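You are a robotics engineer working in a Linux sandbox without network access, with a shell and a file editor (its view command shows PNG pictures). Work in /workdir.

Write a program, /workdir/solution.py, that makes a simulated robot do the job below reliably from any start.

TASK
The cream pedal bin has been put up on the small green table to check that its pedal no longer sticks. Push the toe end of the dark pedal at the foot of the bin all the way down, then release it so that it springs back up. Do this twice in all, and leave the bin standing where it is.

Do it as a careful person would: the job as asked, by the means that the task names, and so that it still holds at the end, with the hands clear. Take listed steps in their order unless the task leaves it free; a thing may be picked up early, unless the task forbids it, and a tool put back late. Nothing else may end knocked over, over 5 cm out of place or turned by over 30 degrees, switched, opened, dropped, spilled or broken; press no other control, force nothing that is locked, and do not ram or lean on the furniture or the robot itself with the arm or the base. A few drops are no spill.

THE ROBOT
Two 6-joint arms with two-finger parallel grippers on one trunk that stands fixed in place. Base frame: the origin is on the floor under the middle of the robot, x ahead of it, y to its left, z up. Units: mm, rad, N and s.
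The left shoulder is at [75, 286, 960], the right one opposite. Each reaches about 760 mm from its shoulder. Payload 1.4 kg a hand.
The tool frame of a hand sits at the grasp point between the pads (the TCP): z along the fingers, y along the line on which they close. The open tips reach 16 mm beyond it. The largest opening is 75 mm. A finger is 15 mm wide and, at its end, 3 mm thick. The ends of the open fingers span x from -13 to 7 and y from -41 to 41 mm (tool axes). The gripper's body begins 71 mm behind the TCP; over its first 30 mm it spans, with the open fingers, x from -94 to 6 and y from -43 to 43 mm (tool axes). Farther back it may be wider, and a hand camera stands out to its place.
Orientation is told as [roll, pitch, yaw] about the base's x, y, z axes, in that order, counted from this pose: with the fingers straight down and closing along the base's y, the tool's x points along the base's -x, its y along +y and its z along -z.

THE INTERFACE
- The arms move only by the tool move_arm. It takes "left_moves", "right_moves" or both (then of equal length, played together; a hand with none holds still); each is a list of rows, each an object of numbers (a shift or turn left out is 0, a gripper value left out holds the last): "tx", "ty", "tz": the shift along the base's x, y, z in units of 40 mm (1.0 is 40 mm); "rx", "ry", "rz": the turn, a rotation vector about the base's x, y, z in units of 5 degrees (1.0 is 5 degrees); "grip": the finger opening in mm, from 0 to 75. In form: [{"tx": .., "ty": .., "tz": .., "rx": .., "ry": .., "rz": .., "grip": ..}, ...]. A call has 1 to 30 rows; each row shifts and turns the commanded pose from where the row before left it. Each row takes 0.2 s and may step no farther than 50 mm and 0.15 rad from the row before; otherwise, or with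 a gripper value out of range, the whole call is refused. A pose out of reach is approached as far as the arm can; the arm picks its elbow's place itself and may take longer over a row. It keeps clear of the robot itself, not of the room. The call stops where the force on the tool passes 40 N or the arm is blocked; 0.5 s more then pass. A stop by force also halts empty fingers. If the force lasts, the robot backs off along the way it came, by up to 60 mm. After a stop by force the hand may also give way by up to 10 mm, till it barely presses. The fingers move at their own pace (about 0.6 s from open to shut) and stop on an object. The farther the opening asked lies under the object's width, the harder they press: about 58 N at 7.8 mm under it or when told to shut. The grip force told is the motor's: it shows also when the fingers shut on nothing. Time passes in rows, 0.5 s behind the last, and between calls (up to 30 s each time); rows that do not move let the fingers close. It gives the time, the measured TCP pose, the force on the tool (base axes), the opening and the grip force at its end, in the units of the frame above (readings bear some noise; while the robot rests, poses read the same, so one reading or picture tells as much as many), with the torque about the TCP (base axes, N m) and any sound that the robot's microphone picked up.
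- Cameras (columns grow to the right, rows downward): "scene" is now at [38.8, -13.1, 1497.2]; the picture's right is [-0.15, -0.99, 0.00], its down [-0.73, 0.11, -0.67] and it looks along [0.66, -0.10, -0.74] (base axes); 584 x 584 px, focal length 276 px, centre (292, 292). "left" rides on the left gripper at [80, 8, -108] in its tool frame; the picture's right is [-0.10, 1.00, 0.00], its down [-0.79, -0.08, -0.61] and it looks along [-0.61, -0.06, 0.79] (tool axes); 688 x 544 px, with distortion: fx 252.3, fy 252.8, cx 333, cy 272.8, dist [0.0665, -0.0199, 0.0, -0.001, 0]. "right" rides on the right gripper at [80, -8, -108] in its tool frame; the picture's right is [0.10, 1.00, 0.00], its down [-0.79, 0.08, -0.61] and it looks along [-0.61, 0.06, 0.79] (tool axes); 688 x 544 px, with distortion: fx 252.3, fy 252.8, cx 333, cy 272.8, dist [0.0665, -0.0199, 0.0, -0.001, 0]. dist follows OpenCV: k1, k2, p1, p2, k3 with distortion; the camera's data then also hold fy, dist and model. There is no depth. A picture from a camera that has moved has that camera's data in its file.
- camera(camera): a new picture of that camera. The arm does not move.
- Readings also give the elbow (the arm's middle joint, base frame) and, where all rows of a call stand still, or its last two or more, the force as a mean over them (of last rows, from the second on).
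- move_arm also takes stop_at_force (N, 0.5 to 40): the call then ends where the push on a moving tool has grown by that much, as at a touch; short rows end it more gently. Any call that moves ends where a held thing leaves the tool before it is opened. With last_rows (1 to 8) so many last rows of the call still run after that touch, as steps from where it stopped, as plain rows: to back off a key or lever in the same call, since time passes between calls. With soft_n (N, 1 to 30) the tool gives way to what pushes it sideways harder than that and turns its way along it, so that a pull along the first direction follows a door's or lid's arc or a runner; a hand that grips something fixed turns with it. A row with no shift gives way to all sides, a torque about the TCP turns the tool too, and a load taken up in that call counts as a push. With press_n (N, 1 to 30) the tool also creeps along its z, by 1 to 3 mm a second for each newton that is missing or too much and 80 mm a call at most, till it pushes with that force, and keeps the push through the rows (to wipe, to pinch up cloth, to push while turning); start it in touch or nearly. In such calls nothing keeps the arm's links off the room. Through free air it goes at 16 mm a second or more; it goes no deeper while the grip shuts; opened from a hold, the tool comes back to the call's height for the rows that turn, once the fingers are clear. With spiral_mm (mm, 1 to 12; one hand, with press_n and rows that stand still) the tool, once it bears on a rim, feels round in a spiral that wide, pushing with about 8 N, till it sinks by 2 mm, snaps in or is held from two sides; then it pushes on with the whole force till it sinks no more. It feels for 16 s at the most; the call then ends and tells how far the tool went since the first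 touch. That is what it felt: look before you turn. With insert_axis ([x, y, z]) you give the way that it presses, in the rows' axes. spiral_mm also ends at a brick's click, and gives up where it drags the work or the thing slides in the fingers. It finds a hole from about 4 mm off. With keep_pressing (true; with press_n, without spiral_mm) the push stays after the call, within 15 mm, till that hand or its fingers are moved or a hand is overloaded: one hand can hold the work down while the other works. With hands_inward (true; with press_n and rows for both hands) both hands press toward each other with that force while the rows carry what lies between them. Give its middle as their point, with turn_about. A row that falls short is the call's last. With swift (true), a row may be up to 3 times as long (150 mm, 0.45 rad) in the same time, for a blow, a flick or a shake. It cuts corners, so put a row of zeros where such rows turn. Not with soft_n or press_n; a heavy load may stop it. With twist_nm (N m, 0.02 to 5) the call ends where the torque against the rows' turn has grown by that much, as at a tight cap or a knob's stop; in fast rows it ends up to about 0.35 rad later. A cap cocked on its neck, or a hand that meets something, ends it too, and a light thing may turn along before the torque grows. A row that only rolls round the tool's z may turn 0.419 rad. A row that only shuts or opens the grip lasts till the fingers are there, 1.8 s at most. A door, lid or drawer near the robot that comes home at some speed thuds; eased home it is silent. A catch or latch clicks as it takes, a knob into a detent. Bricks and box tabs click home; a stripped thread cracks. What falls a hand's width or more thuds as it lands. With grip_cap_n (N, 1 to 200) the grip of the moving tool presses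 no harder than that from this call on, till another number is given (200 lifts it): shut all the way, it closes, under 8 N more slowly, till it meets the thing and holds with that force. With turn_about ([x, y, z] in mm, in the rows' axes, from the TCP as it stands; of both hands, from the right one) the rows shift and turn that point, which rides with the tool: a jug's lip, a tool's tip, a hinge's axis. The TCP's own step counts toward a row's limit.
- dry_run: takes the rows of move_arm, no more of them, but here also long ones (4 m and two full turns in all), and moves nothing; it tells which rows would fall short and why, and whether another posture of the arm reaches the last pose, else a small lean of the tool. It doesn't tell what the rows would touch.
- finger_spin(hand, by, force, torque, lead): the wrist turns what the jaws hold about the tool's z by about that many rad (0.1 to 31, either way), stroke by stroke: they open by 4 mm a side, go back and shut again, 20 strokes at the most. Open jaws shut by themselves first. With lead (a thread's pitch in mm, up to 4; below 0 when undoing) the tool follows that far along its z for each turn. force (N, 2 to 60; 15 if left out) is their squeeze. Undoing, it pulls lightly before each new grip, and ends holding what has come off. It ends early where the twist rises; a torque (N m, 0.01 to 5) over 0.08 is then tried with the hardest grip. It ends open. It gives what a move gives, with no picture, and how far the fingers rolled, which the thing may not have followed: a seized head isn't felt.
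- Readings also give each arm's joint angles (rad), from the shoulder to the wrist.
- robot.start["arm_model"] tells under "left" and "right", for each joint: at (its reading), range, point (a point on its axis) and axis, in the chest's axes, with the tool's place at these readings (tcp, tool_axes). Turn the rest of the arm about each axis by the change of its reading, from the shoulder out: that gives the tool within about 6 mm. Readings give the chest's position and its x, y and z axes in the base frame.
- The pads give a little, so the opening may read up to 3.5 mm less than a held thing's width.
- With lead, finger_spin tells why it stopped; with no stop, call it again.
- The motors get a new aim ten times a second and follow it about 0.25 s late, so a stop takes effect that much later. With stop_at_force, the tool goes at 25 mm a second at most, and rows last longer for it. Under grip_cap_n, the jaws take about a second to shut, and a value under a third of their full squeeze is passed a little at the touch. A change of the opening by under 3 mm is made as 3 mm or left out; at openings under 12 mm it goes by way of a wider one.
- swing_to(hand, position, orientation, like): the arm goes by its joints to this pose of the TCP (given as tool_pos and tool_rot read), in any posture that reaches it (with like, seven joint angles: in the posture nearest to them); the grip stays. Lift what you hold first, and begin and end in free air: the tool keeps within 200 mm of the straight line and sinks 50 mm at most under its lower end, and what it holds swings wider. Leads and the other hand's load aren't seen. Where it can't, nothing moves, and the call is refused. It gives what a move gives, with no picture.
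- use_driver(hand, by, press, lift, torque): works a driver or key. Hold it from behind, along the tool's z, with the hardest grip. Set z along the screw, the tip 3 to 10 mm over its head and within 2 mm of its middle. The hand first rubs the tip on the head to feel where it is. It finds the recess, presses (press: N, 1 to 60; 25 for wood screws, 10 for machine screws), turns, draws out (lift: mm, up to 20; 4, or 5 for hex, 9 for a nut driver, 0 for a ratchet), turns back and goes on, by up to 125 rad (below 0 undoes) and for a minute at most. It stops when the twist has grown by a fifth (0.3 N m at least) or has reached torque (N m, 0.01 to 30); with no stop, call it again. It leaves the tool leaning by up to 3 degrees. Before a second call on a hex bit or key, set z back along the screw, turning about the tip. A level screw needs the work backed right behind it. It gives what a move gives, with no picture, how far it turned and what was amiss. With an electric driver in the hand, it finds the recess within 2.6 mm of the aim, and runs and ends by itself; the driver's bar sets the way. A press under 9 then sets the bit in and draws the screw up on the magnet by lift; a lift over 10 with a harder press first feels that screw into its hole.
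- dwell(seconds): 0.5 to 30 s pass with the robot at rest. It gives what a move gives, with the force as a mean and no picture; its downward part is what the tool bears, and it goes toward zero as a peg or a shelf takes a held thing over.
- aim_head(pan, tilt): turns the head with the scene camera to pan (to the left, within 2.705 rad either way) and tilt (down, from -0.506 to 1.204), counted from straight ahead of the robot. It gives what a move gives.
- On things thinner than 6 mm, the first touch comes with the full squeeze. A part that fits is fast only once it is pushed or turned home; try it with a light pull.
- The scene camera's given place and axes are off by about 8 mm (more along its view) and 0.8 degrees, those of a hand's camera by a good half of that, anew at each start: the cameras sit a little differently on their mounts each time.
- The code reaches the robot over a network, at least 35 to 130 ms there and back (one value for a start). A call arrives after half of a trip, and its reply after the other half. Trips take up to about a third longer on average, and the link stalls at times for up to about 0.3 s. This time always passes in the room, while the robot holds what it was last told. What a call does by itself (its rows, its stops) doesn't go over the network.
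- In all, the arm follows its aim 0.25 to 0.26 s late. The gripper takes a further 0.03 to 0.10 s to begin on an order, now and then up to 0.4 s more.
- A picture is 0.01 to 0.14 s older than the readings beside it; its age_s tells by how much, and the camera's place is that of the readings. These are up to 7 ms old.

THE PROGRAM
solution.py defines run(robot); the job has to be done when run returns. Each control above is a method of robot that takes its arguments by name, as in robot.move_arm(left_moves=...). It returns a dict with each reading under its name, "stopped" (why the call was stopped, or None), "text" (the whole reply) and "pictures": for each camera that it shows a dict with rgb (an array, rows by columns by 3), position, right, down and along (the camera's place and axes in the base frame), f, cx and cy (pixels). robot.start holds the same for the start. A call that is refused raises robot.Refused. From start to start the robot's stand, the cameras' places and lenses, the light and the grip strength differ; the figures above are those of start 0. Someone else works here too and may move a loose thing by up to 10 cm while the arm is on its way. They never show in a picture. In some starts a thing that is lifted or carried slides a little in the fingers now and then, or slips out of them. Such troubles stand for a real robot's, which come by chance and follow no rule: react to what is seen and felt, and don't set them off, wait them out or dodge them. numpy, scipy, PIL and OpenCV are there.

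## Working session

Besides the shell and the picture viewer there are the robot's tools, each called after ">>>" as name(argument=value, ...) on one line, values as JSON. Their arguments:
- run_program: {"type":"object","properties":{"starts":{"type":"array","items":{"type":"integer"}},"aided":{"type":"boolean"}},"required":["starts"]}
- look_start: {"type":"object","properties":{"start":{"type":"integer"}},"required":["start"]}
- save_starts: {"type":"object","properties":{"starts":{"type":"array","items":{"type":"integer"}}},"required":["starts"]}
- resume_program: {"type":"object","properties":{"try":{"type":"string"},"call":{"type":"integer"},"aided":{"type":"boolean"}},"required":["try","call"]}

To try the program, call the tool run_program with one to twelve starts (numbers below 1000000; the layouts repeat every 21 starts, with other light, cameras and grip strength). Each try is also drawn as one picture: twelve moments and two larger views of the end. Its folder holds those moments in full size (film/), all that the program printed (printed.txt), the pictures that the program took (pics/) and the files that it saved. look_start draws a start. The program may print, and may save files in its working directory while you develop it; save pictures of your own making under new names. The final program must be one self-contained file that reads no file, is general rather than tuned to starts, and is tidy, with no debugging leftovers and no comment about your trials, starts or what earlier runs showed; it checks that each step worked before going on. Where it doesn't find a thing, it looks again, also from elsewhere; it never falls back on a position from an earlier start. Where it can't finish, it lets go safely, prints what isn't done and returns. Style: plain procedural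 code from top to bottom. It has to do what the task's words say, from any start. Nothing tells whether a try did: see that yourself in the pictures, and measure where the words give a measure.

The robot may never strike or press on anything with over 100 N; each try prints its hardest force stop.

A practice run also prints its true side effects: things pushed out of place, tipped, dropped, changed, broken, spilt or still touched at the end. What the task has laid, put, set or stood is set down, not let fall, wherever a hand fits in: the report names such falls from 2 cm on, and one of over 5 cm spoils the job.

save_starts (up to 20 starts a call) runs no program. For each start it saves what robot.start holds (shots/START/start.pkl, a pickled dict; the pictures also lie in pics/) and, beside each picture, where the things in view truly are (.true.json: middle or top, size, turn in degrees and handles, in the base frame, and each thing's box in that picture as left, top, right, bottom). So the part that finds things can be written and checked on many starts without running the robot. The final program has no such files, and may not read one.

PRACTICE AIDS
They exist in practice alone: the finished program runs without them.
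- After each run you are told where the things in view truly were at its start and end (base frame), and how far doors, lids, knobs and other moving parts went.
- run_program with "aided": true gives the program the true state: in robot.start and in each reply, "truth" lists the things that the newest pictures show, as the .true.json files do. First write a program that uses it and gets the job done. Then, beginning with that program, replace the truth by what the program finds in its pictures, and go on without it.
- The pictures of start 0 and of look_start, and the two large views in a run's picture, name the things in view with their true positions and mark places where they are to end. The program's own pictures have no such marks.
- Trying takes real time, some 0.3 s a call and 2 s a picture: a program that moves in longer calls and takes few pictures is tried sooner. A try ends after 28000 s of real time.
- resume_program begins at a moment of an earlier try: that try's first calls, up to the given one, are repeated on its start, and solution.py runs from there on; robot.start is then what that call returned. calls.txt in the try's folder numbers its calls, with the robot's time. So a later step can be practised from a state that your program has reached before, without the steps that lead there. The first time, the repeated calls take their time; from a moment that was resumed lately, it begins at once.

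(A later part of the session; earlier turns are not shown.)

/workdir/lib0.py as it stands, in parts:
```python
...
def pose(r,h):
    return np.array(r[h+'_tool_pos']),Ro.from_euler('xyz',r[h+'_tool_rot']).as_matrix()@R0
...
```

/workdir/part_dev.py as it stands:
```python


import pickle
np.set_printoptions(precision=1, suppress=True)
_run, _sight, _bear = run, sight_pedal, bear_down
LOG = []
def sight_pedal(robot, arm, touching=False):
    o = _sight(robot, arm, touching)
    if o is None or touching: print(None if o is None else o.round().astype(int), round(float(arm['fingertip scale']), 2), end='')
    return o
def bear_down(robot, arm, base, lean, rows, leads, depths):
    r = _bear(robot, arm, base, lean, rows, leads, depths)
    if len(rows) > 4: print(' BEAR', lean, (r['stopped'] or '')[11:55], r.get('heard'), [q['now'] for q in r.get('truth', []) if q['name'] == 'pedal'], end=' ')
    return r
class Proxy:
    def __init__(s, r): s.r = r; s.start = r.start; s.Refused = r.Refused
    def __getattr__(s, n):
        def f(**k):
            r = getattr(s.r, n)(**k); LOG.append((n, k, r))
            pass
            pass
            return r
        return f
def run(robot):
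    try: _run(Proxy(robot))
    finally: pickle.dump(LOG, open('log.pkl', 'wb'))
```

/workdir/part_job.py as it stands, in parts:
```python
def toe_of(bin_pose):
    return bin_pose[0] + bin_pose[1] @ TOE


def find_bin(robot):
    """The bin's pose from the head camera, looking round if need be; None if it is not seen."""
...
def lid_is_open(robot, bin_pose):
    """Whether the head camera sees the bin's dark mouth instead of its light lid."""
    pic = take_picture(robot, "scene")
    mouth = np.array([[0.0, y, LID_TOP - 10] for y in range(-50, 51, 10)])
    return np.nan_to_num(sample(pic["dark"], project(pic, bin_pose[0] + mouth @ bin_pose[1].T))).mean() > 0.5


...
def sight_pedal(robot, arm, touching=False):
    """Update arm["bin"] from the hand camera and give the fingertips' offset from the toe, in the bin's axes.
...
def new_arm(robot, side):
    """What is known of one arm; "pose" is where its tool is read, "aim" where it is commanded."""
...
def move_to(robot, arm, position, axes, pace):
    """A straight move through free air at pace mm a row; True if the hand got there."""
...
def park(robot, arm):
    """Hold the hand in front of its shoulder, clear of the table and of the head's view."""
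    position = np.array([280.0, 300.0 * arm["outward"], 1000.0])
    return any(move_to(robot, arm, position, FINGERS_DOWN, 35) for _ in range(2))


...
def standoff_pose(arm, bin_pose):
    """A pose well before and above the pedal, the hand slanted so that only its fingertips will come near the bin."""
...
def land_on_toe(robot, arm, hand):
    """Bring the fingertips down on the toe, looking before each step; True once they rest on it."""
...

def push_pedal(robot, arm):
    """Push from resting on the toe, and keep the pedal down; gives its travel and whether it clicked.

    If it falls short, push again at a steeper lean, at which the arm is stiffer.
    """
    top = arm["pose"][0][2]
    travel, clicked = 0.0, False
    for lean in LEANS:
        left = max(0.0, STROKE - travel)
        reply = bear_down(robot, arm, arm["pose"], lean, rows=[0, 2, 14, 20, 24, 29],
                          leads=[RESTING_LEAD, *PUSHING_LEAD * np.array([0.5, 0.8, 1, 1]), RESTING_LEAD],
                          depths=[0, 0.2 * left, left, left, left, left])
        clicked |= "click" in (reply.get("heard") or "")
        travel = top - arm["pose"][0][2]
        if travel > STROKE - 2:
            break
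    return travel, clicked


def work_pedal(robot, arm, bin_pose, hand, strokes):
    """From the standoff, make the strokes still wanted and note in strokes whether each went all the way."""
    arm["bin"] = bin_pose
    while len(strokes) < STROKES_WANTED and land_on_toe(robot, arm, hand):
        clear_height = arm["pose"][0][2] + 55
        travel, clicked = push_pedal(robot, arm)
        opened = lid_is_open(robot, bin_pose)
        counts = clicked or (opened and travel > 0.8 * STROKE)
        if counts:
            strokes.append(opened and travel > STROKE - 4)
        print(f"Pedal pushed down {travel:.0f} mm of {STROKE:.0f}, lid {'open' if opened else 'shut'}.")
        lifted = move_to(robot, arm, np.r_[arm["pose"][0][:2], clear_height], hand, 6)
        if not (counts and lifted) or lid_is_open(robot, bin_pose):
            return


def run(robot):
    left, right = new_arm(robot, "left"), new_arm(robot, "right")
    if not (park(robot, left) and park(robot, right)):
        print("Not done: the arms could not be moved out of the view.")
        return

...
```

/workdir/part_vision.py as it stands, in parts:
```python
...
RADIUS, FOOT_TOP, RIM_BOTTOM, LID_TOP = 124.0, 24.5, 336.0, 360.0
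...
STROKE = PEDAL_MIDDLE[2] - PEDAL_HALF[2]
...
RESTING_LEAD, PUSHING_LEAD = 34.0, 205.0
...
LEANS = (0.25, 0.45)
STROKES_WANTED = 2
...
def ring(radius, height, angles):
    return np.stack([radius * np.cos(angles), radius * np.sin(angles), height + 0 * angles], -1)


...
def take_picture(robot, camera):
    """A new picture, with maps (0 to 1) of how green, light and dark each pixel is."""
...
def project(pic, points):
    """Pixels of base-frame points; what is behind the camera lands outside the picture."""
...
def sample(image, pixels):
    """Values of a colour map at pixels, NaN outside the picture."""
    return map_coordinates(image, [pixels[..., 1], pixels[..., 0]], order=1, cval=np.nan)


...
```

>>> run_program(starts=[4,11,27,2,13,0,12,1,3,10,17,6], aided=true)

```text
start 4: the program ran to its end; ended at 55 s after 35 calls; force stops 0; side effects: none; picture: runs/017_start4/film.png
truly, at the start (base frame, mm): pedal middle [570.0, 0.0, 839.0], turned to -0.0 degrees (shut 0.0, open 6.0)
truly, at the end (base frame, mm): pedal middle [570.0, 0.0, 839.0], turned to -0.0 degrees (shut 0.0, open 6.0)
truly, parts that move: pedal turns from 0 (shut) to 6 (open) degrees: -0 at the start, -0 to 6.5 on the way, -0 at the end; pedal bin lid turns from 0 (shut) to 94 (open) degrees: -0 at the start, -0 to -0 on the way, -0 at the end
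mode 0
<find>[ 2 -2  0] 1.02 BEAR 0.25  click [6.5] Pedal pushed down 28 mm of 28, lid open.
[ 1 -1  0] 1.01 BEAR 0.25  click [6.5] Pedal pushed down 28 mm of 28, lid open.
<find>Done: the pedal went all the way down and sprang back twice.

start 11: the program ran to its end; ended at 58 s after 35 calls; force stops 0; side effects: none; picture: runs/017_start11/film.png
truly, at the start (base frame, mm): pedal middle [620.0, 0.0, 839.0], turned to -0.0 degrees (shut 0.0, open 6.0)
truly, at the end (base frame, mm): pedal middle [620.0, 0.0, 839.0], turned to -0.0 degrees (shut 0.0, open 6.0)
truly, parts that move: pedal turns from 0 (shut) to 6 (open) degrees: -0 at the start, -0 to 6.5 on the way, -0 at the end; pedal bin lid turns from 0 (shut) to 94 (open) degrees: -0 at the start, -0 to -0 on the way, -0 at the end
mode 0
<find>[-4  9  0] 0.92 BEAR 0.25  click [6.5] Pedal pushed down 28 mm of 28, lid open.
[ 1 -2  0] 0.92 BEAR 0.25  click [6.5] Pedal pushed down 28 mm of 28, lid open.
<find>Done: the pedal went all the way down and sprang back twice.

start 27: the program ran to its end; ended at 56 s after 35 calls; force stops 0; side effects: none; picture: runs/017_start27/film.png
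truly, at the start (base frame, mm): pedal middle [620.0, -50.0, 839.0], turned to -0.0 degrees (shut 0.0, open 6.0)
truly, at the end (base frame, mm): pedal middle [620.0, -50.0, 839.0], turned to -0.0 degrees (shut 0.0, open 6.0)
truly, parts that move: pedal turns from 0 (shut) to 6 (open) degrees: -0 at the start, -0 to 6.5 on the way, -0 at the end; pedal bin lid turns from 0 (shut) to 94 (open) degrees: -0 at the start, -0 to -0 on the way, -0 at the end
mode 0
<find>[-2  5  0] 0.95 BEAR 0.25  click [6.5] Pedal pushed down 29 mm of 28, lid open.
[ 0 -3  0] 0.95 BEAR 0.25  click [6.4] Pedal pushed down 28 mm of 28, lid open.
<find>Done: the pedal went all the way down and sprang back twice.

start 2: the program ran to its end; ended at 58 s after 35 calls; force stops 0; side effects: none; picture: runs/017_start2/film.png
truly, at the start (base frame, mm): pedal middle [620.0, 0.0, 839.0], turned to -0.0 degrees (shut 0.0, open 6.0)
truly, at the end (base frame, mm): pedal middle [620.0, 0.0, 839.0], turned to -0.0 degrees (shut 0.0, open 6.0)
truly, parts that move: pedal turns from 0 (shut) to 6 (open) degrees: -0 at the start, -0 to 6.5 on the way, -0 at the end; pedal bin lid turns from 0 (shut) to 94 (open) degrees: -0 at the start, -0 to -0 on the way, -0 at the end
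mode 1
<find>[ 5 -5  0] 1.02 BEAR 0.25  click [6.5] Pedal pushed down 30 mm of 28, lid open.
[-3  0  0] 1.02 BEAR 0.25  click [6.5] Pedal pushed down 31 mm of 28, lid open.
<find>Not done: the bin no longer stands where it stood.

start 13: the program ran to its end; ended at 59 s after 35 calls; force stops 0; side effects: none; picture: runs/017_start13/film.png
truly, at the start (base frame, mm): pedal middle [620.0, 0.0, 839.0], turned to -0.0 degrees (shut 0.0, open 6.0)
truly, at the end (base frame, mm): pedal middle [620.0, 0.0, 839.0], turned to -0.0 degrees (shut 0.0, open 6.0)
truly, parts that move: pedal turns from 0 (shut) to 6 (open) degrees: -0 at the start, -0 to 6.5 on the way, -0 at the end; pedal bin lid turns from 0 (shut) to 94 (open) degrees: -0 at the start, -0 to -0 on the way, -0 at the end
mode 1
<find>[0 2 0] 0.98 BEAR 0.25  click [6.5] Pedal pushed down 28 mm of 28, lid open.
[ 1 -1  0] 0.99 BEAR 0.25  click [6.5] Pedal pushed down 28 mm of 28, lid open.
<find>Not done: the bin no longer stands where it stood.

start 0: the program ran to its end; ended at 58 s after 35 calls; force stops 0; side effects: none; picture: runs/017_start0/film.png
truly, at the start (base frame, mm): pedal middle [620.0, -50.0, 839.0], turned to -0.0 degrees (shut 0.0, open 6.0)
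truly, at the end (base frame, mm): pedal middle [620.0, -50.0, 839.0], turned to -0.0 degrees (shut 0.0, open 6.0)
truly, parts that move: pedal turns from 0 (shut) to 6 (open) degrees: -0 at the start, -0 to 6.5 on the way, -0 at the end; pedal bin lid turns from 0 (shut) to 94 (open) degrees: -0 at the start, -0 to -0 on the way, -0 at the end
mode 2
<find>[ 2 -1  0] 0.98 BEAR 0.25  click [6.5] Pedal pushed down 28 mm of 28, lid open.
[0 1 0] 0.98 BEAR 0.25  click [6.5] Pedal pushed down 28 mm of 28, lid open.
<find>Not done: the bin no longer stands where it stood.

start 12: the program ran to its end; ended at 59 s after 35 calls; force stops 0; side effects: none; picture: runs/017_start12/film.png
truly, at the start (base frame, mm): pedal middle [570.0, 0.0, 839.0], turned to -0.0 degrees (shut 0.0, open 6.0)
truly, at the end (base frame, mm): pedal middle [570.0, 0.0, 839.0], turned to -0.0 degrees (shut 0.0, open 6.0)
truly, parts that move: pedal turns from 0 (shut) to 6 (open) degrees: -0 at the start, -0 to 6.5 on the way, -0 at the end; pedal bin lid turns from 0 (shut) to 94 (open) degrees: -0 at the start, -0 to -0 on the way, -0 at the end
mode 2
<find>[ 0 -1  0] 0.98 BEAR 0.25  click [6.5] Pedal pushed down 28 mm of 28, lid open.
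[1 1 0] 0.98 BEAR 0.25  click [6.5] Pedal pushed down 28 mm of 28, lid open.
<find>Not done: the bin no longer stands where it stood.

start 1: the program ran to its end; ended at 61 s after 35 calls; force stops 0; side effects: none; picture: runs/017_start1/film.png
truly, at the start (base frame, mm): pedal middle [570.0, 0.0, 839.0], turned to -0.0 degrees (shut 0.0, open 6.0)
truly, at the end (base frame, mm): pedal middle [570.0, 0.0, 839.0], turned to -0.0 degrees (shut 0.0, open 6.0)
truly, parts that move: pedal turns from 0 (shut) to 6 (open) degrees: -0 at the start, -0 to 6.5 on the way, -0 at the end; pedal bin lid turns from 0 (shut) to 94 (open) degrees: -0 at the start, -0 to -0 on the way, -0 at the end
mode 3
<find>[ 2 -2  0] 0.99 BEAR 0.25  click [6.5] Pedal pushed down 29 mm of 28, lid open.
[2 1 0] 0.99 BEAR 0.25  click [6.5] Pedal pushed down 28 mm of 28, lid open.
<find>Not done: the bin no longer stands where it stood.

start 3: the program ran to its end; ended at 61 s after 35 calls; force stops 0; side effects: none; picture: runs/017_start3/film.png
truly, at the start (base frame, mm): pedal middle [620.0, -50.0, 839.0], turned to -0.0 degrees (shut 0.0, open 6.0)
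truly, at the end (base frame, mm): pedal middle [620.0, -50.0, 839.0], turned to -0.0 degrees (shut 0.0, open 6.0)
truly, parts that move: pedal turns from 0 (shut) to 6 (open) degrees: -0 at the start, -0 to 6.5 on the way, -0 at the end; pedal bin lid turns from 0 (shut) to 94 (open) degrees: -0 at the start, -0 to -0 on the way, -0 at the end
mode 3
<find>[4 4 0] 1.04 BEAR 0.25  click [6.5] Pedal pushed down 27 mm of 28, lid open.
[ 0 -1  0] 1.04 BEAR 0.25  click [6.5] Pedal pushed down 28 mm of 28, lid open.
<find>Not done: the bin no longer stands where it stood.

start 10: the program ran to its end; ended at 58 s after 35 calls; force stops 0; side effects: none; picture: runs/017_start10/film.png
truly, at the start (base frame, mm): pedal middle [570.0, 0.0, 839.0], turned to -0.0 degrees (shut 0.0, open 6.0)
truly, at the end (base frame, mm): pedal middle [570.0, 0.0, 839.0], turned to -0.0 degrees (shut 0.0, open 6.0)
truly, parts that move: pedal turns from 0 (shut) to 6 (open) degrees: -0 at the start, -0 to 6.5 on the way, -0 at the end; pedal bin lid turns from 0 (shut) to 94 (open) degrees: -0 at the start, -0 to -0 on the way, -0 at the end
mode 4
<find>[-3 -8  0] 0.93 BEAR 0.25  click [6.5] Pedal pushed down 28 mm of 28, lid open.
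[0 1 0] 0.94 BEAR 0.25  click [6.5] Pedal pushed down 28 mm of 28, lid open.
<find>Done: the pedal went all the way down and sprang back twice.

start 17: the program ran to its end; ended at 57 s after 35 calls; force stops 0; side effects: none; picture: runs/017_start17/film.png
truly, at the start (base frame, mm): pedal middle [620.0, 0.0, 839.0], turned to -0.0 degrees (shut 0.0, open 6.0)
truly, at the end (base frame, mm): pedal middle [620.0, 0.0, 839.0], turned to -0.0 degrees (shut 0.0, open 6.0)
truly, parts that move: pedal turns from 0 (shut) to 6 (open) degrees: -0 at the start, -0 to 6.5 on the way, -0 at the end; pedal bin lid turns from 0 (shut) to 94 (open) degrees: -0 at the start, -0 to -0 on the way, -0 at the end
mode 4
<find>[ 0 -4  0] 0.97 BEAR 0.25  click [6.5] Pedal pushed down 28 mm of 28, lid open.
[1 0 0] 0.97 BEAR 0.25  click [6.5] Pedal pushed down 28 mm of 28, lid open.
<find>Done: the pedal went all the way down and sprang back twice.

start 6: the program ran to its end; ended at 57 s after 37 calls; force stops 0; side effects: none; picture: runs/017_start6/film.png
truly, at the start (base frame, mm): pedal middle [620.0, -50.0, 839.0], turned to -0.0 degrees (shut 0.0, open 6.0)
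truly, at the end (base frame, mm): pedal middle [620.0, -50.0, 839.0], turned to -0.0 degrees (shut 0.0, open 6.0)
truly, parts that move: pedal turns from 0 (shut) to 6 (open) degrees: -0 at the start, -0 to 6.5 on the way, -0 at the end; pedal bin lid turns from 0 (shut) to 94 (open) degrees: -0 at the start, -0 to -0 on the way, -0 at the end
mode 5
<find>[ -6 -11   0] 0.91 BEAR 0.25  click [6.5] Pedal pushed down 29 mm of 28, lid open.
[1 3 0] 0.92 BEAR 0.25  click [6.5] Pedal pushed down 28 mm of 28, lid open.
<find>Done: the pedal went all the way down and sprang back twice.
```

```bash
cd /workdir && cat > t4.py <<'E'
import pickle,glob,sys
exec(open('part_vision.py').read()+open('part_job.py').read())
np.set_printoptions(precision=2,suppress=True,linewidth=200)
class Rb:
    def __init__(s,p):s.p=p
    def camera(s,camera):return {'pictures':{camera:s.p}}
    def aim_head(s,**k):pass
O=[];S=[]
for run in sorted(glob.glob('runs/016_*')):
    L=pickle.load(open(run+'/log.pkl','rb'));pose=None
    for n,k,r in L:
        if n!='camera' or k['camera']!='scene':continue
        p=r['pictures']['scene'];pic=take_picture(Rb(p),'c')
        if pose is None:pose=find_bin(Rb(p))
        row=[]
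        for half in (50,20):
          mouth=np.array([[0.0,y,LID_TOP-10] for y in np.linspace(-half,half,11)])
          row.append([sample(pic['dark'],project(pic,pose[0]+d+mouth@pose[1].T)).mean() for d in [np.zeros(3)]+list(ring(100,0,np.arange(8)*np.pi/4))])
        (O if row[0][0]>.5 else S).append(row)
print('open min\n',np.min(O,0),'\nshut max\n',np.max(S,0))
E
python3 t4.py
```

```text
open min
 [[1.   0.79 0.61 0.64 0.76 1.   0.75 0.62 0.59]
 [1.   1.   0.71 0.78 1.   1.   1.   0.77 0.47]] 
shut max
 [[0.   0.   0.05 0.27 0.04 0.   0.05 0.26 0.08]
 [0.   0.   0.   0.   0.   0.   0.   0.   0.  ]]
```

```bash
cd /workdir && python3 - <<'E'
s=open('part_job.py').read()
s=s.replace('''    return np.nan_to_num(sample(pic["dark"], project(pic, bin_pose[0] + mouth @ bin_pose[1].T))).mean() > 0.5''',
'''    darkness = sample(pic["dark"], project(pic, bin_pose[0] + mouth @ bin_pose[1].T))
    return bool(np.nan_to_num(darkness).mean() > 0.45)''')
a=s.index('def push_pedal')
s=s[:a]+'''def push_pedal(robot, arm):
    """Push from resting on the toe and keep the pedal down; gives its travel and whether it clicked.

    If it falls short, push again without letting go, at a lean at which the arm is stiffer.
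    """
    top = arm["pose"][0][2]
    travel, clicked = 0.0, False
    for lean in LEANS:
        to_go = max(0.0, STROKE - travel)
        reply = bear_down(robot, arm, arm["pose"], lean, rows=[0, 2, 14, 20, 24, 29],
                          leads=[RESTING_LEAD, *PUSHING_LEAD * np.array([0.5, 0.8, 1, 1]), RESTING_LEAD],
                          depths=to_go * np.array([0, 0.2, 1, 1, 1, 1]))
        clicked = clicked or "click" in (reply.get("heard") or "")
        travel = top - arm["pose"][0][2]
        if travel > STROKE - 2:
            break
    return travel, clicked


def work_pedal(robot, arm, bin_pose, hand, strokes, faults):
    """From the standoff, make the strokes still wanted, adding each one's travel to strokes.

    Returns early, with the finger lifted, if a check fails and the bin needs a fresh look.
    """
    arm["bin"] = bin_pose
    while len(strokes) < STROKES_WANTED and land_on_toe(robot, arm, hand):
        toe_before, clear_height = toe_of(arm["bin"]), arm["pose"][0][2] + 55
        travel, clicked = push_pedal(robot, arm)
        opened = lid_is_open(robot, bin_pose)
        counts = clicked or (opened and travel > 0.8 * STROKE)
        if counts:
            strokes.append(travel)
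            print(f"Stroke {len(strokes)}: the pedal went down {travel:.0f} mm of {STROKE:.0f}.")
            if not opened or travel < STROKE - 4:
                faults.append(f"stroke {len(strokes)} was not seen to go all the way down")

        lifted = move_to(robot, arm, np.r_[arm["pose"][0][:2], clear_height], hand, 6)
        if not (counts and lifted) or sight_pedal(robot, arm) is None or lid_is_open(robot, bin_pose):
            return
        if np.linalg.norm(toe_of(arm["bin"]) - toe_before) > 25:
            faults.append(f"the bin shifted during stroke {len(strokes)}")


def run(robot):
    left, right = new_arm(robot, "left"), new_arm(robot, "right")
    if not (park(robot, left) and park(robot, right)):
        print("Not done: the arms could not be moved out of the view.")
        return

    strokes, faults = [], []
    bin_pose = find_bin(robot)
    for _ in range(4):
        if bin_pose is None or len(strokes) == STROKES_WANTED or lid_is_open(robot, bin_pose):
            break
        arm = left if toe_of(bin_pose)[1] > 40 else right
        standoff, hand = standoff_pose(arm, bin_pose)
        if move_to(robot, arm, standoff, hand, 35):
            try:
                work_pedal(robot, arm, bin_pose, hand, strokes, faults)
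            except robot.Refused as refusal:
                print("A call was refused:", refusal)
            move_to(robot, arm, standoff, hand, 20)
        if not park(robot, arm):
            faults.append("the hand could not be drawn back")
            break
        bin_pose = find_bin(robot)

    if len(strokes) < STROKES_WANTED:
        faults.append(f"only {len(strokes)} of {STROKES_WANTED} strokes were made")
    if bin_pose is None or lid_is_open(robot, bin_pose):
        faults.append("the bin is not seen standing with its pedal up and its lid shut")
    if faults:
        print("Not done: " + "; ".join(faults) + ".")
    else:
        print("Done: the pedal went all the way down and sprang back, twice.")
'''
open('part_job.py','w').write(s)
E
cat > part_exp.py <<'E'

_bear2 = bear_down
MODE = {}
def bear_down(robot, arm, base, lean, rows, leads, depths):
    if len(rows) > 4 and lean < 0.3:
        MODE['n'] = MODE.get('n', 0) + 1
        leads = np.minimum(leads, 85 if MODE['n'] % 2 else 55)
    return _bear2(robot, arm, base, lean, rows, leads, depths)
E
cat part_vision.py part_job.py part_dev.py part_exp.py > solution.py && python3 -c "import solution"
```

```text
(no output)
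```

>>> run_program(starts=[3,4,17,21,23,29,30,31,32,33,34,35], aided=true)

```text
start 3: the program ran to its end; ended at 72 s after 41 calls; force stops 0; side effects: none; picture: runs/018_start3/film.png
truly, at the start (base frame, mm): pedal middle [620.0, -50.0, 839.0], turned to -0.0 degrees (shut 0.0, open 6.0)
truly, at the end (base frame, mm): pedal middle [620.0, -50.0, 839.0], turned to -0.0 degrees (shut 0.0, open 6.0)
truly, parts that move: pedal turns from 0 (shut) to 6 (open) degrees: -0 at the start, -0 to 6.5 on the way, -0 at the end; pedal bin lid turns from 0 (shut) to 94 (open) degrees: -0 at the start, -0 to -0 on the way, -0 at the end
[5 4 0] 1.05 BEAR 0.25  None [0.0]  BEAR 0.45  click [6.5] Stroke 1: the pedal went down 27 mm of 28.
[ 1 -1  0] 1.04 BEAR 0.25  None [0.0]  BEAR 0.45  click [6.5] Stroke 2: the pedal went down 27 mm of 28.
Done: the pedal went all the way down and sprang back, twice.

start 4: the program ran to its end; ended at 60 s after 38 calls; force stops 0; side effects: none; picture: runs/018_start4/film.png
truly, at the start (base frame, mm): pedal middle [570.0, 0.0, 839.0], turned to -0.0 degrees (shut 0.0, open 6.0)
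truly, at the end (base frame, mm): pedal middle [570.0, 0.0, 839.0], turned to -0.0 degrees (shut 0.0, open 6.0)
truly, parts that move: pedal turns from 0 (shut) to 6 (open) degrees: -0 at the start, -0 to 6.5 on the way, -0 at the end; pedal bin lid turns from 0 (shut) to 94 (open) degrees: -0 at the start, -0 to -0 on the way, -0 at the end
[-1 -5  0] 0.96 BEAR 0.25  click [4.3]  BEAR 0.45 row 23 (right hand): the arm was blocked (ha None [6.5] Stroke 1: the pedal went down 27 mm of 28.
[2 2 0] 0.96 BEAR 0.25  click [6.0] Stroke 2: the pedal went down 26 mm of 28.
Done: the pedal went all the way down and sprang back, twice.

start 17: the program ran to its end; ended at 73 s after 41 calls; force stops 0; side effects: none; picture: runs/018_start17/film.png
truly, at the start (base frame, mm): pedal middle [620.0, 0.0, 839.0], turned to -0.0 degrees (shut 0.0, open 6.0)
truly, at the end (base frame, mm): pedal middle [620.0, 0.0, 839.0], turned to -0.0 degrees (shut 0.0, open 6.0)
truly, parts that move: pedal turns from 0 (shut) to 6 (open) degrees: -0 at the start, -0 to 6.5 on the way, -0 at the end; pedal bin lid turns from 0 (shut) to 94 (open) degrees: -0 at the start, -0 to -0 on the way, -0 at the end
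[ 1 -4  0] 0.97 BEAR 0.25  None [0.0]  BEAR 0.45  click [6.5] Stroke 1: the pedal went down 27 mm of 28.
[1 1 0] 0.98 BEAR 0.25  None [0.0]  BEAR 0.45  click [6.5] Stroke 2: the pedal went down 27 mm of 28.
Done: the pedal went all the way down and sprang back, twice.

start 21: the program ran to its end; ended at 74 s after 41 calls; force stops 0; side effects: none; picture: runs/018_start21/film.png
truly, at the start (base frame, mm): pedal middle [620.0, -50.0, 839.0], turned to -0.0 degrees (shut 0.0, open 6.0)
truly, at the end (base frame, mm): pedal middle [620.0, -50.0, 839.0], turned to -0.0 degrees (shut 0.0, open 6.0)
truly, parts that move: pedal turns from 0 (shut) to 6 (open) degrees: -0 at the start, -0 to 6.5 on the way, -0 at the end; pedal bin lid turns from 0 (shut) to 94 (open) degrees: -0 at the start, -0 to -0 on the way, -0 at the end
[1 1 0] 1.0 BEAR 0.25  None [0.0]  BEAR 0.45  click [6.5] Stroke 1: the pedal went down 27 mm of 28.
[0 2 0] 1.0 BEAR 0.25  None [0.0]  BEAR 0.45  click [6.5] Stroke 2: the pedal went down 28 mm of 28.
Done: the pedal went all the way down and sprang back, twice.

start 23: the program ran to its end; ended at 71 s after 41 calls; force stops 0; side effects: none; picture: runs/018_start23/film.png
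truly, at the start (base frame, mm): pedal middle [620.0, 0.0, 839.0], turned to -0.0 degrees (shut 0.0, open 6.0)
truly, at the end (base frame, mm): pedal middle [620.0, 0.0, 839.0], turned to -0.0 degrees (shut 0.0, open 6.0)
truly, parts that move: pedal turns from 0 (shut) to 6 (open) degrees: -0 at the start, -0 to 6.5 on the way, -0 at the end; pedal bin lid turns from 0 (shut) to 94 (open) degrees: -0 at the start, -0 to -0 on the way, -0 at the end
[1 0 0] 0.98 BEAR 0.25  None [0.0]  BEAR 0.45  click [6.5] Stroke 1: the pedal went down 28 mm of 28.
[1 2 0] 0.98 BEAR 0.25  None [0.0]  BEAR 0.45  click [6.5] Stroke 2: the pedal went down 27 mm of 28.
Done: the pedal went all the way down and sprang back, twice.

start 29: the program ran to its end; ended at 63 s after 37 calls; force stops 0; side effects: none; picture: runs/018_start29/film.png
truly, at the start (base frame, mm): pedal middle [620.0, 0.0, 839.0], turned to -0.0 degrees (shut 0.0, open 6.0)
truly, at the end (base frame, mm): pedal middle [620.0, 0.0, 839.0], turned to -0.0 degrees (shut 0.0, open 6.0)
truly, parts that move: pedal turns from 0 (shut) to 6 (open) degrees: -0 at the start, -0 to 6.5 on the way, -0 at the end; pedal bin lid turns from 0 (shut) to 94 (open) degrees: -0 at the start, -0 to 5.3 on the way, -0 at the end
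[4 4 0] 1.03 BEAR 0.25  None [0.5]  BEAR 0.45 row 25 (right hand): the arm was blocked (ha thud, click [6.3] Stroke 1: the pedal went down 26 mm of 28.
[-1 -1  0] 1.03 BEAR 0.25  None [0.3]  BEAR 0.45 row 20 (right hand): the arm was blocked (ha click [6.5] Stroke 2: the pedal went down 28 mm of 28.
Done: the pedal went all the way down and sprang back, twice.

start 30: the program ran to its end; ended at 70 s after 41 calls; force stops 0; side effects: none; picture: runs/018_start30/film.png
truly, at the start (base frame, mm): pedal middle [620.0, -50.0, 839.0], turned to -0.0 degrees (shut 0.0, open 6.0)
truly, at the end (base frame, mm): pedal middle [620.0, -50.0, 839.0], turned to -0.0 degrees (shut 0.0, open 6.0)
truly, parts that move: pedal turns from 0 (shut) to 6 (open) degrees: -0 at the start, -0 to 6.5 on the way, -0 at the end; pedal bin lid turns from 0 (shut) to 94 (open) degrees: -0 at the start, -0 to -0 on the way, -0 at the end
[ 2 -1  0] 0.99 BEAR 0.25  thud [0.0]  BEAR 0.45  click [6.4] Stroke 1: the pedal went down 25 mm of 28.
[1 2 0] 1.0 BEAR 0.25  None [0.0]  BEAR 0.45  click [6.5] Stroke 2: the pedal went down 26 mm of 28.
Done: the pedal went all the way down and sprang back, twice.

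start 31: the program ran to its end; ended at 65 s after 39 calls; force stops 0; side effects: none; picture: runs/018_start31/film.png
truly, at the start (base frame, mm): pedal middle [570.0, 0.0, 839.0], turned to -0.0 degrees (shut 0.0, open 6.0)
truly, at the end (base frame, mm): pedal middle [570.0, 0.0, 839.0], turned to -0.0 degrees (shut 0.0, open 6.0)
truly, parts that move: pedal turns from 0 (shut) to 6 (open) degrees: -0 at the start, -0 to 6.5 on the way, -0 at the end; pedal bin lid turns from 0 (shut) to 94 (open) degrees: -0 at the start, -0 to -0 on the way, -0 at the end
[-1 -5  0] 0.95 BEAR 0.25  click [4.3]  BEAR 0.45 row 23 (right hand): the arm was blocked (ha None [6.5] Stroke 1: the pedal went down 28 mm of 28.
[2 0 0] 0.96 BEAR 0.25  click [4.5]  BEAR 0.45 row 17 (right hand): the arm was blocked (ha None [6.5] Stroke 2: the pedal went down 27 mm of 28.
Done: the pedal went all the way down and sprang back, twice.

start 32: the program ran to its end; ended at 70 s after 37 calls; force stops 0; side effects: none; picture: runs/018_start32/film.png
truly, at the start (base frame, mm): pedal middle [620.0, 0.0, 839.0], turned to -0.0 degrees (shut 0.0, open 6.0)
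truly, at the end (base frame, mm): pedal middle [620.0, 0.0, 839.0], turned to -0.0 degrees (shut 0.0, open 6.0)
truly, parts that move: pedal turns from 0 (shut) to 6 (open) degrees: -0 at the start, -0 to 6.5 on the way, -0 at the end; pedal bin lid turns from 0 (shut) to 94 (open) degrees: -0 at the start, -0 to -0 on the way, -0 at the end
[2 2 0] 1.0 BEAR 0.25  thud [0.0]  BEAR 0.45  click [6.5] Stroke 1: the pedal went down 27 mm of 28.
[-4 -1  0] 1.0 BEAR 0.25  None [0.0]  BEAR 0.45  click [6.5] Stroke 2: the pedal went down 30 mm of 28.
Done: the pedal went all the way down and sprang back, twice.

start 33: the program ran to its end; ended at 79 s after 47 calls; force stops 0; side effects: none; picture: runs/018_start33/film.png
truly, at the start (base frame, mm): pedal middle [570.0, 0.0, 839.0], turned to -0.0 degrees (shut 0.0, open 6.0)
truly, at the end (base frame, mm): pedal middle [570.0, 0.0, 839.0], turned to -0.0 degrees (shut 0.0, open 6.0)
truly, parts that move: pedal turns from 0 (shut) to 6 (open) degrees: -0 at the start, -0 to 6.5 on the way, -0 at the end; pedal bin lid turns from 0 (shut) to 94 (open) degrees: -0 at the start, -0 to -0 on the way, -0 at the end
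[ -9 -17   0] 0.85[-1  3  0] 0.86 BEAR 0.25  None [0.0]  BEAR 0.45  click [6.5] Stroke 1: the pedal went down 27 mm of 28.
[-4 -2  0] 0.86 BEAR 0.25  None [0.0]  BEAR 0.45  click [6.5] Stroke 2: the pedal went down 27 mm of 28.
Done: the pedal went all the way down and sprang back, twice.

start 34: the program ran to its end; ended at 69 s after 37 calls; force stops 0; side effects: none; picture: runs/018_start34/film.png
truly, at the start (base frame, mm): pedal middle [620.0, 0.0, 839.0], turned to -0.0 degrees (shut 0.0, open 6.0)
truly, at the end (base frame, mm): pedal middle [620.0, 0.0, 839.0], turned to -0.0 degrees (shut 0.0, open 6.0)
truly, parts that move: pedal turns from 0 (shut) to 6 (open) degrees: -0 at the start, -0 to 6.5 on the way, -0 at the end; pedal bin lid turns from 0 (shut) to 94 (open) degrees: -0 at the start, -0 to 3.8 on the way, -0 at the end
[4 3 0] 1.0 BEAR 0.25  None [0.4]  BEAR 0.45  thud, click [6.5] Stroke 1: the pedal went down 29 mm of 28.
[-5 -1  0] 1.0 BEAR 0.25  None [0.0]  BEAR 0.45  click [6.5] Stroke 2: the pedal went down 30 mm of 28.
Done: the pedal went all the way down and sprang back, twice.

start 35: the program ran to its end; ended at 60 s after 38 calls; force stops 0; side effects: none; picture: runs/018_start35/film.png
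truly, at the start (base frame, mm): pedal middle [570.0, 0.0, 839.0], turned to -0.0 degrees (shut 0.0, open 6.0)
truly, at the end (base frame, mm): pedal middle [570.0, 0.0, 839.0], turned to -0.0 degrees (shut 0.0, open 6.0)
truly, parts that move: pedal turns from 0 (shut) to 6 (open) degrees: -0 at the start, -0 to 6.5 on the way, -0 at the end; pedal bin lid turns from 0 (shut) to 94 (open) degrees: -0 at the start, -0 to -0 on the way, -0 at the end
[1 1 0] 0.99 BEAR 0.25  click [4.6]  BEAR 0.45 row 23 (right hand): the arm was blocked (ha None [6.4] Stroke 1: the pedal went down 27 mm of 28.
[1 0 0] 0.98 BEAR 0.25  click [6.5] Stroke 2: the pedal went down 29 mm of 28.
Done: the pedal went all the way down and sprang back, twice.
```

```bash
cd /workdir && ls && wc -l part_*.py && cat part_vision.py
```

```text
an.py
cal.pkl
cal.py
fits.pkl
head1.py
kin.py
lg.py
lib0.py
m.png
marg.py
mont.py
o0.png
o4.png
o5.png
o6.png
opt.py
ov.py
part_dev.py
part_exp.py
part_job.py
part_vision.py
pics
reach.py
runs
sheet.py
sheet_a.png
sheet_b.png
shots
sim.py
solution.py
start0
t3.py
t4.py
tip.py
tv.py
tv2.py
vis.py
z.png
   26 part_dev.py
    8 part_exp.py
  258 part_job.py
  202 part_vision.py
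  494 total
"""Push the pedal of the cream bin all the way down and let it spring back, twice.

The head camera finds the bin, a hand camera guides the shut fingertips onto the
pedal, and the arm's soft joints are wound up like a spring to push it down.
Units are mm, rad and N.
"""
import cv2
import numpy as np
from scipy.ndimage import map_coordinates
from scipy.optimize import least_squares
from scipy.spatial.transform import Rotation

# The bin in its own frame: origin on the table under its middle, z up, pedal towards -x.
RADIUS, FOOT_TOP, RIM_BOTTOM, LID_TOP = 124.0, 24.5, 336.0, 360.0
PEDAL_MIDDLE = np.array([-151.0, 0.0, 36.0])
PEDAL_HALF = np.array([26.0, 48.0, 8.0])
PEDAL_CORNER = 13.0
STROKE = PEDAL_MIDDLE[2] - PEDAL_HALF[2]
TOE = PEDAL_MIDDLE + [-7.0, 0.0, PEDAL_HALF[2]]

# The arm: its moving joints, their stiffness (N mm per rad) and, in the tool's
# frame, the middle of the shut fingers' end and the corner that its camera sees.
JOINTS = [0, 1, 3, 4, 5, 6]
STIFFNESS = np.array([80e3, 80e3, 80e3, 10e3, 10e3, 10e3])
FINGERS_DOWN = np.diag([-1.0, 1.0, -1.0])
FINGER_END = np.array([-3.0, 0.0, 16.0])
FINGER_CORNER = np.array([5.0, 0.0, 16.0])

# How far the command leads the hand while it rests on the pedal and while it
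# pushes. Much more than either and the arm takes itself for blocked.
RESTING_LEAD, PUSHING_LEAD = 34.0, 205.0
# The push's share towards the bin: at first, and if the pedal then is not down.
LEANS = (0.25, 0.45)
STROKES_WANTED = 2


def unit(vectors):
    return vectors / np.linalg.norm(vectors, axis=-1, keepdims=True)


def turn(vector):
    return Rotation.from_rotvec(vector).as_matrix()


def turn_between(before, after):
    return Rotation.from_matrix(after @ before.T).as_rotvec()


def ring(radius, height, angles):
    return np.stack([radius * np.cos(angles), radius * np.sin(angles), height + 0 * angles], -1)


# ---------------------------------------------------------------- pictures

def take_picture(robot, camera):
    """A new picture, with maps (0 to 1) of how green, light and dark each pixel is."""
    pic = dict(robot.camera(camera=camera)["pictures"][camera])
    rgb = cv2.GaussianBlur(np.asarray(pic["rgb"], np.float32), (0, 0), 0.7)
    bright = rgb.mean(2) >= 0.8 * np.percentile(rgb.mean(2), 75)
    r, g, b = np.moveaxis(rgb / np.median(rgb[bright], axis=0), 2, 0)
    green = np.clip((g - r) / (g + r + 0.05) / 0.16 - 0.35, 0, 1) * (g > 0.9 * b)
    light = np.clip(((r + g + b) / 3 - 0.42) / 0.3, 0, 1)
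    pic.update(green=green, light=light * (1 - green), dark=(1 - light) * (1 - green))
    pic["axes"] = np.array([pic["right"], pic["down"], pic["along"]]).T
    return pic


def project(pic, points):
    """Pixels of base-frame points; what is behind the camera lands outside the picture."""
    local = (points - pic["position"]) @ pic["axes"]
    depth = np.maximum(local[..., 2], 1e-3)
    x, y = np.clip(local[..., 0] / depth, -1.7, 1.7), np.clip(local[..., 1] / depth, -1.7, 1.7)
    k1, k2, p1, p2, k3 = pic.get("dist", [0.0] * 5)
    r2 = np.minimum(x * x + y * y, 3.0)
    gain = 1 + r2 * (k1 + r2 * (k2 + r2 * k3))
    u = x * gain + 2 * p1 * x * y + p2 * (r2 + 2 * x * x)
    v = y * gain + 2 * p2 * x * y + p1 * (r2 + 2 * y * y)
    return np.stack([pic["cx"] + pic["f"] * u, pic["cy"] + pic.get("fy", pic["f"]) * v], -1)


def sample(image, pixels):
    """Values of a colour map at pixels, NaN outside the picture."""
    return map_coordinates(image, [pixels[..., 1], pixels[..., 0]], order=1, cval=np.nan)


# ---------------------------------------------------------------- finding the bin

def clear_of_pedal(eye, points):
    """Which points of the bin the pedal does not hide from this eye (all in the bin's frame)."""
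    share = (PEDAL_MIDDLE[2] - eye[2]) / (points[:, 2] - eye[2])
    crossing = (eye + share[:, None] * (points - eye) - PEDAL_MIDDLE)[:, :2]
    return (share < 0) | (share > 1) | np.any(np.abs(crossing) > PEDAL_HALF[:2] + 12, axis=1)


def visible_arc(eye, count):
    """Angles round the bin from one side of its outline to the other."""
    span = np.arccos(min(1.0, RADIUS / np.hypot(eye[0], eye[1])))
    return np.arctan2(eye[1], eye[0]) + span * np.linspace(-1, 1, count)


def colour_patches(eye):
    """Groups of points on and round the bin, each with the colour it shows to this eye."""
    arc = visible_arc(eye, 13)
    rings = [("light", ring(RADIUS, FOOT_TOP + 20, arc[1:-1])), ("light", ring(RADIUS, 130, arc[1:-1])),
             ("dark", ring(RADIUS, FOOT_TOP / 2, arc[1:-1])), ("green", ring(RADIUS + 20, 0, arc)),
             ("green", ring(RADIUS + 50, 0, arc))]
    if eye[2] > LID_TOP:
        rings += [("light", ring(RADIUS, RIM_BOTTOM - 25, arc[1:-1])),
                  ("dark", ring(RADIUS, RIM_BOTTOM + 7, arc[1:-1]))]
    pedal = PEDAL_MIDDLE + [[x, y, 0] for x in (-16, 0, 16) for y in (-36, 0, 36)]
    beside = PEDAL_MIDDLE + [[-15, -64, 0], [-40, -35, 0], [-40, 0, 0], [-40, 35, 0], [-15, 64, 0]]
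    return [(colour, points[clear_of_pedal(eye, points)]) for colour, points in rings] + [
        ("dark", pedal), ("dark", pedal), ("green", beside)]


def outlines(eye):
    """Edges seen from this eye, each as (part, colour, sign of its step across, points, directions)."""
    arc = visible_arc(eye, 64)
    level = ring(1, 0, arc[3:-3] + np.pi / 2)
    lines = [("body", "dark", -1, ring(RADIUS, 0, arc[3:-3]), level),
             ("body", "dark", 1, ring(RADIUS, FOOT_TOP, arc[3:-3]), level)]
    if eye[2] > LID_TOP:
        lines.append(("body", "dark", -1, ring(RADIUS, RIM_BOTTOM, arc[3:-3]), level))
    heights = np.linspace(FOOT_TOP + 10, 120, 10)
    for angle, up in ((arc[0], -1.0), (arc[-1], 1.0)):
        lines.append(("body", "green", 1, ring(RADIUS, heights, np.full(10, angle)), np.tile([0, 0, up], (10, 1))))
    edges = []
    for part, colour, sign, points, ways in lines:
        seen = clear_of_pedal(eye, points)
        edges.append((part, colour, sign, points[seen], ways[seen]))

    spokes = ring(1, 0, np.linspace(0, 2 * np.pi, 60, endpoint=False))
    box = spokes / np.abs(spokes).max(1, keepdims=True) * PEDAL_HALF
    inner = (PEDAL_HALF - PEDAL_CORNER) * [1, 1, 0]
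    core = np.clip(box, -inner, inner)
    outward = unit(box - core)
    spine = PEDAL_MIDDLE + core + (PEDAL_CORNER - PEDAL_HALF[2]) * outward
    ways = np.cross([0, 0, 1], outward)
    return edges + [("pedal", "dark", -1, spine + PEDAL_HALF[2] * unit(np.cross(ways, eye - spine)), ways)]


def search_bin(pic, guess, reach, step):
    """The pose on a grid round the guess whose colours agree best with the picture."""
    grid = np.meshgrid(*[np.arange(-limit, limit + 1, step) for limit in reach])
    places = guess[0] + np.stack(grid, -1).reshape(-1, 3)
    best_score, best = -1.0, guess
    for yaw in (0.0, -0.25, 0.25, -0.5, 0.5):
        axes = guess[1] @ turn([0, 0, yaw])
        score = np.zeros(len(places))
        for colour, points in colour_patches((pic["position"] - guess[0]) @ axes):
            seen = sample(pic[colour], project(pic, places[:, None] + points @ axes.T))
            score += np.nan_to_num(seen, nan=0.6).sum(1) / max(1, len(points))
        if score.max() > best_score:
            best_score, best = score.max(), (places[score.argmax()], axes)
    return best


def match_edges(pic, place, axes, window):
    """Look across each expected edge that is in the picture for its step in colour."""
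    offsets = np.arange(-window - 1, window + 1.1, 0.5)
    shifts = offsets[2:-2]
    matches = []
    for part, colour, sign, points, ways in outlines((pic["position"] - place) @ axes):
        pixels = project(pic, place + points @ axes.T)
        normals = unit(project(pic, place + (points + ways) @ axes.T) - pixels + 1e-9)[:, ::-1] * [-1, 1]
        profile = sample(pic[colour], pixels[:, None] + offsets[:, None] * normals[:, None])
        rise = np.nan_to_num(sign * (profile[:, 4:] - profile[:, :-4])).clip(0)
        peak = (rise * np.exp(-0.5 * (shifts / window) ** 2)).argmax(1)
        weight = rise ** 2 * (np.abs(shifts - shifts[peak, None]) <= 1.5)
        found = pixels + (weight @ shifts / (weight.sum(1) + 1e-9))[:, None] * normals
        sharp = rise[np.arange(len(peak)), peak] > 0.2
        inside = np.isfinite(sample(pic[colour], pixels))
        matches.append([column[inside] for column in (points, normals, found, sharp, np.full(len(peak), part))])
    return [np.concatenate(column) for column in zip(*matches)]


def fit_bin(pic, pose, slant, windows):
    """Settle the bin's pose on the picture's edges; None unless both its body and its raised pedal are there.

    slant is how far the camera's axes may be off; windows are the narrowing search widths in pixels.
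    """
    place, axes = pose
    for window in windows:
        points, normals, found, sharp, parts = match_edges(pic, place, axes, window)
        if sharp.sum() < 30:
            return None
        spread = max(0.7, window / 5)

        def gaps(change):
            pixels = project(pic, place + change[:3] + points @ (turn(change[3:]) @ axes).T)
            return np.sum((pixels - found) * normals, axis=1) * sharp

        def misfit(change):
            return np.r_[spread * np.arcsinh(gaps(change) / spread), (turn(change[3:]) @ axes)[:2, 2] / slant]

        change = least_squares(misfit, np.zeros(6), x_scale=[100, 100, 100, 1, 1, 1]).x
        agree = sharp & (np.abs(gaps(change)) < 2)
        place, axes = place + change[:3], turn(change[3:]) @ axes
    pedal, body = agree[parts == "pedal"], agree[parts == "body"]
    if pedal.sum() < 30 or body.sum() < max(12, 0.5 * len(body)) or axes[2, 2] < np.cos(0.3):
        return None
    return place, axes
```

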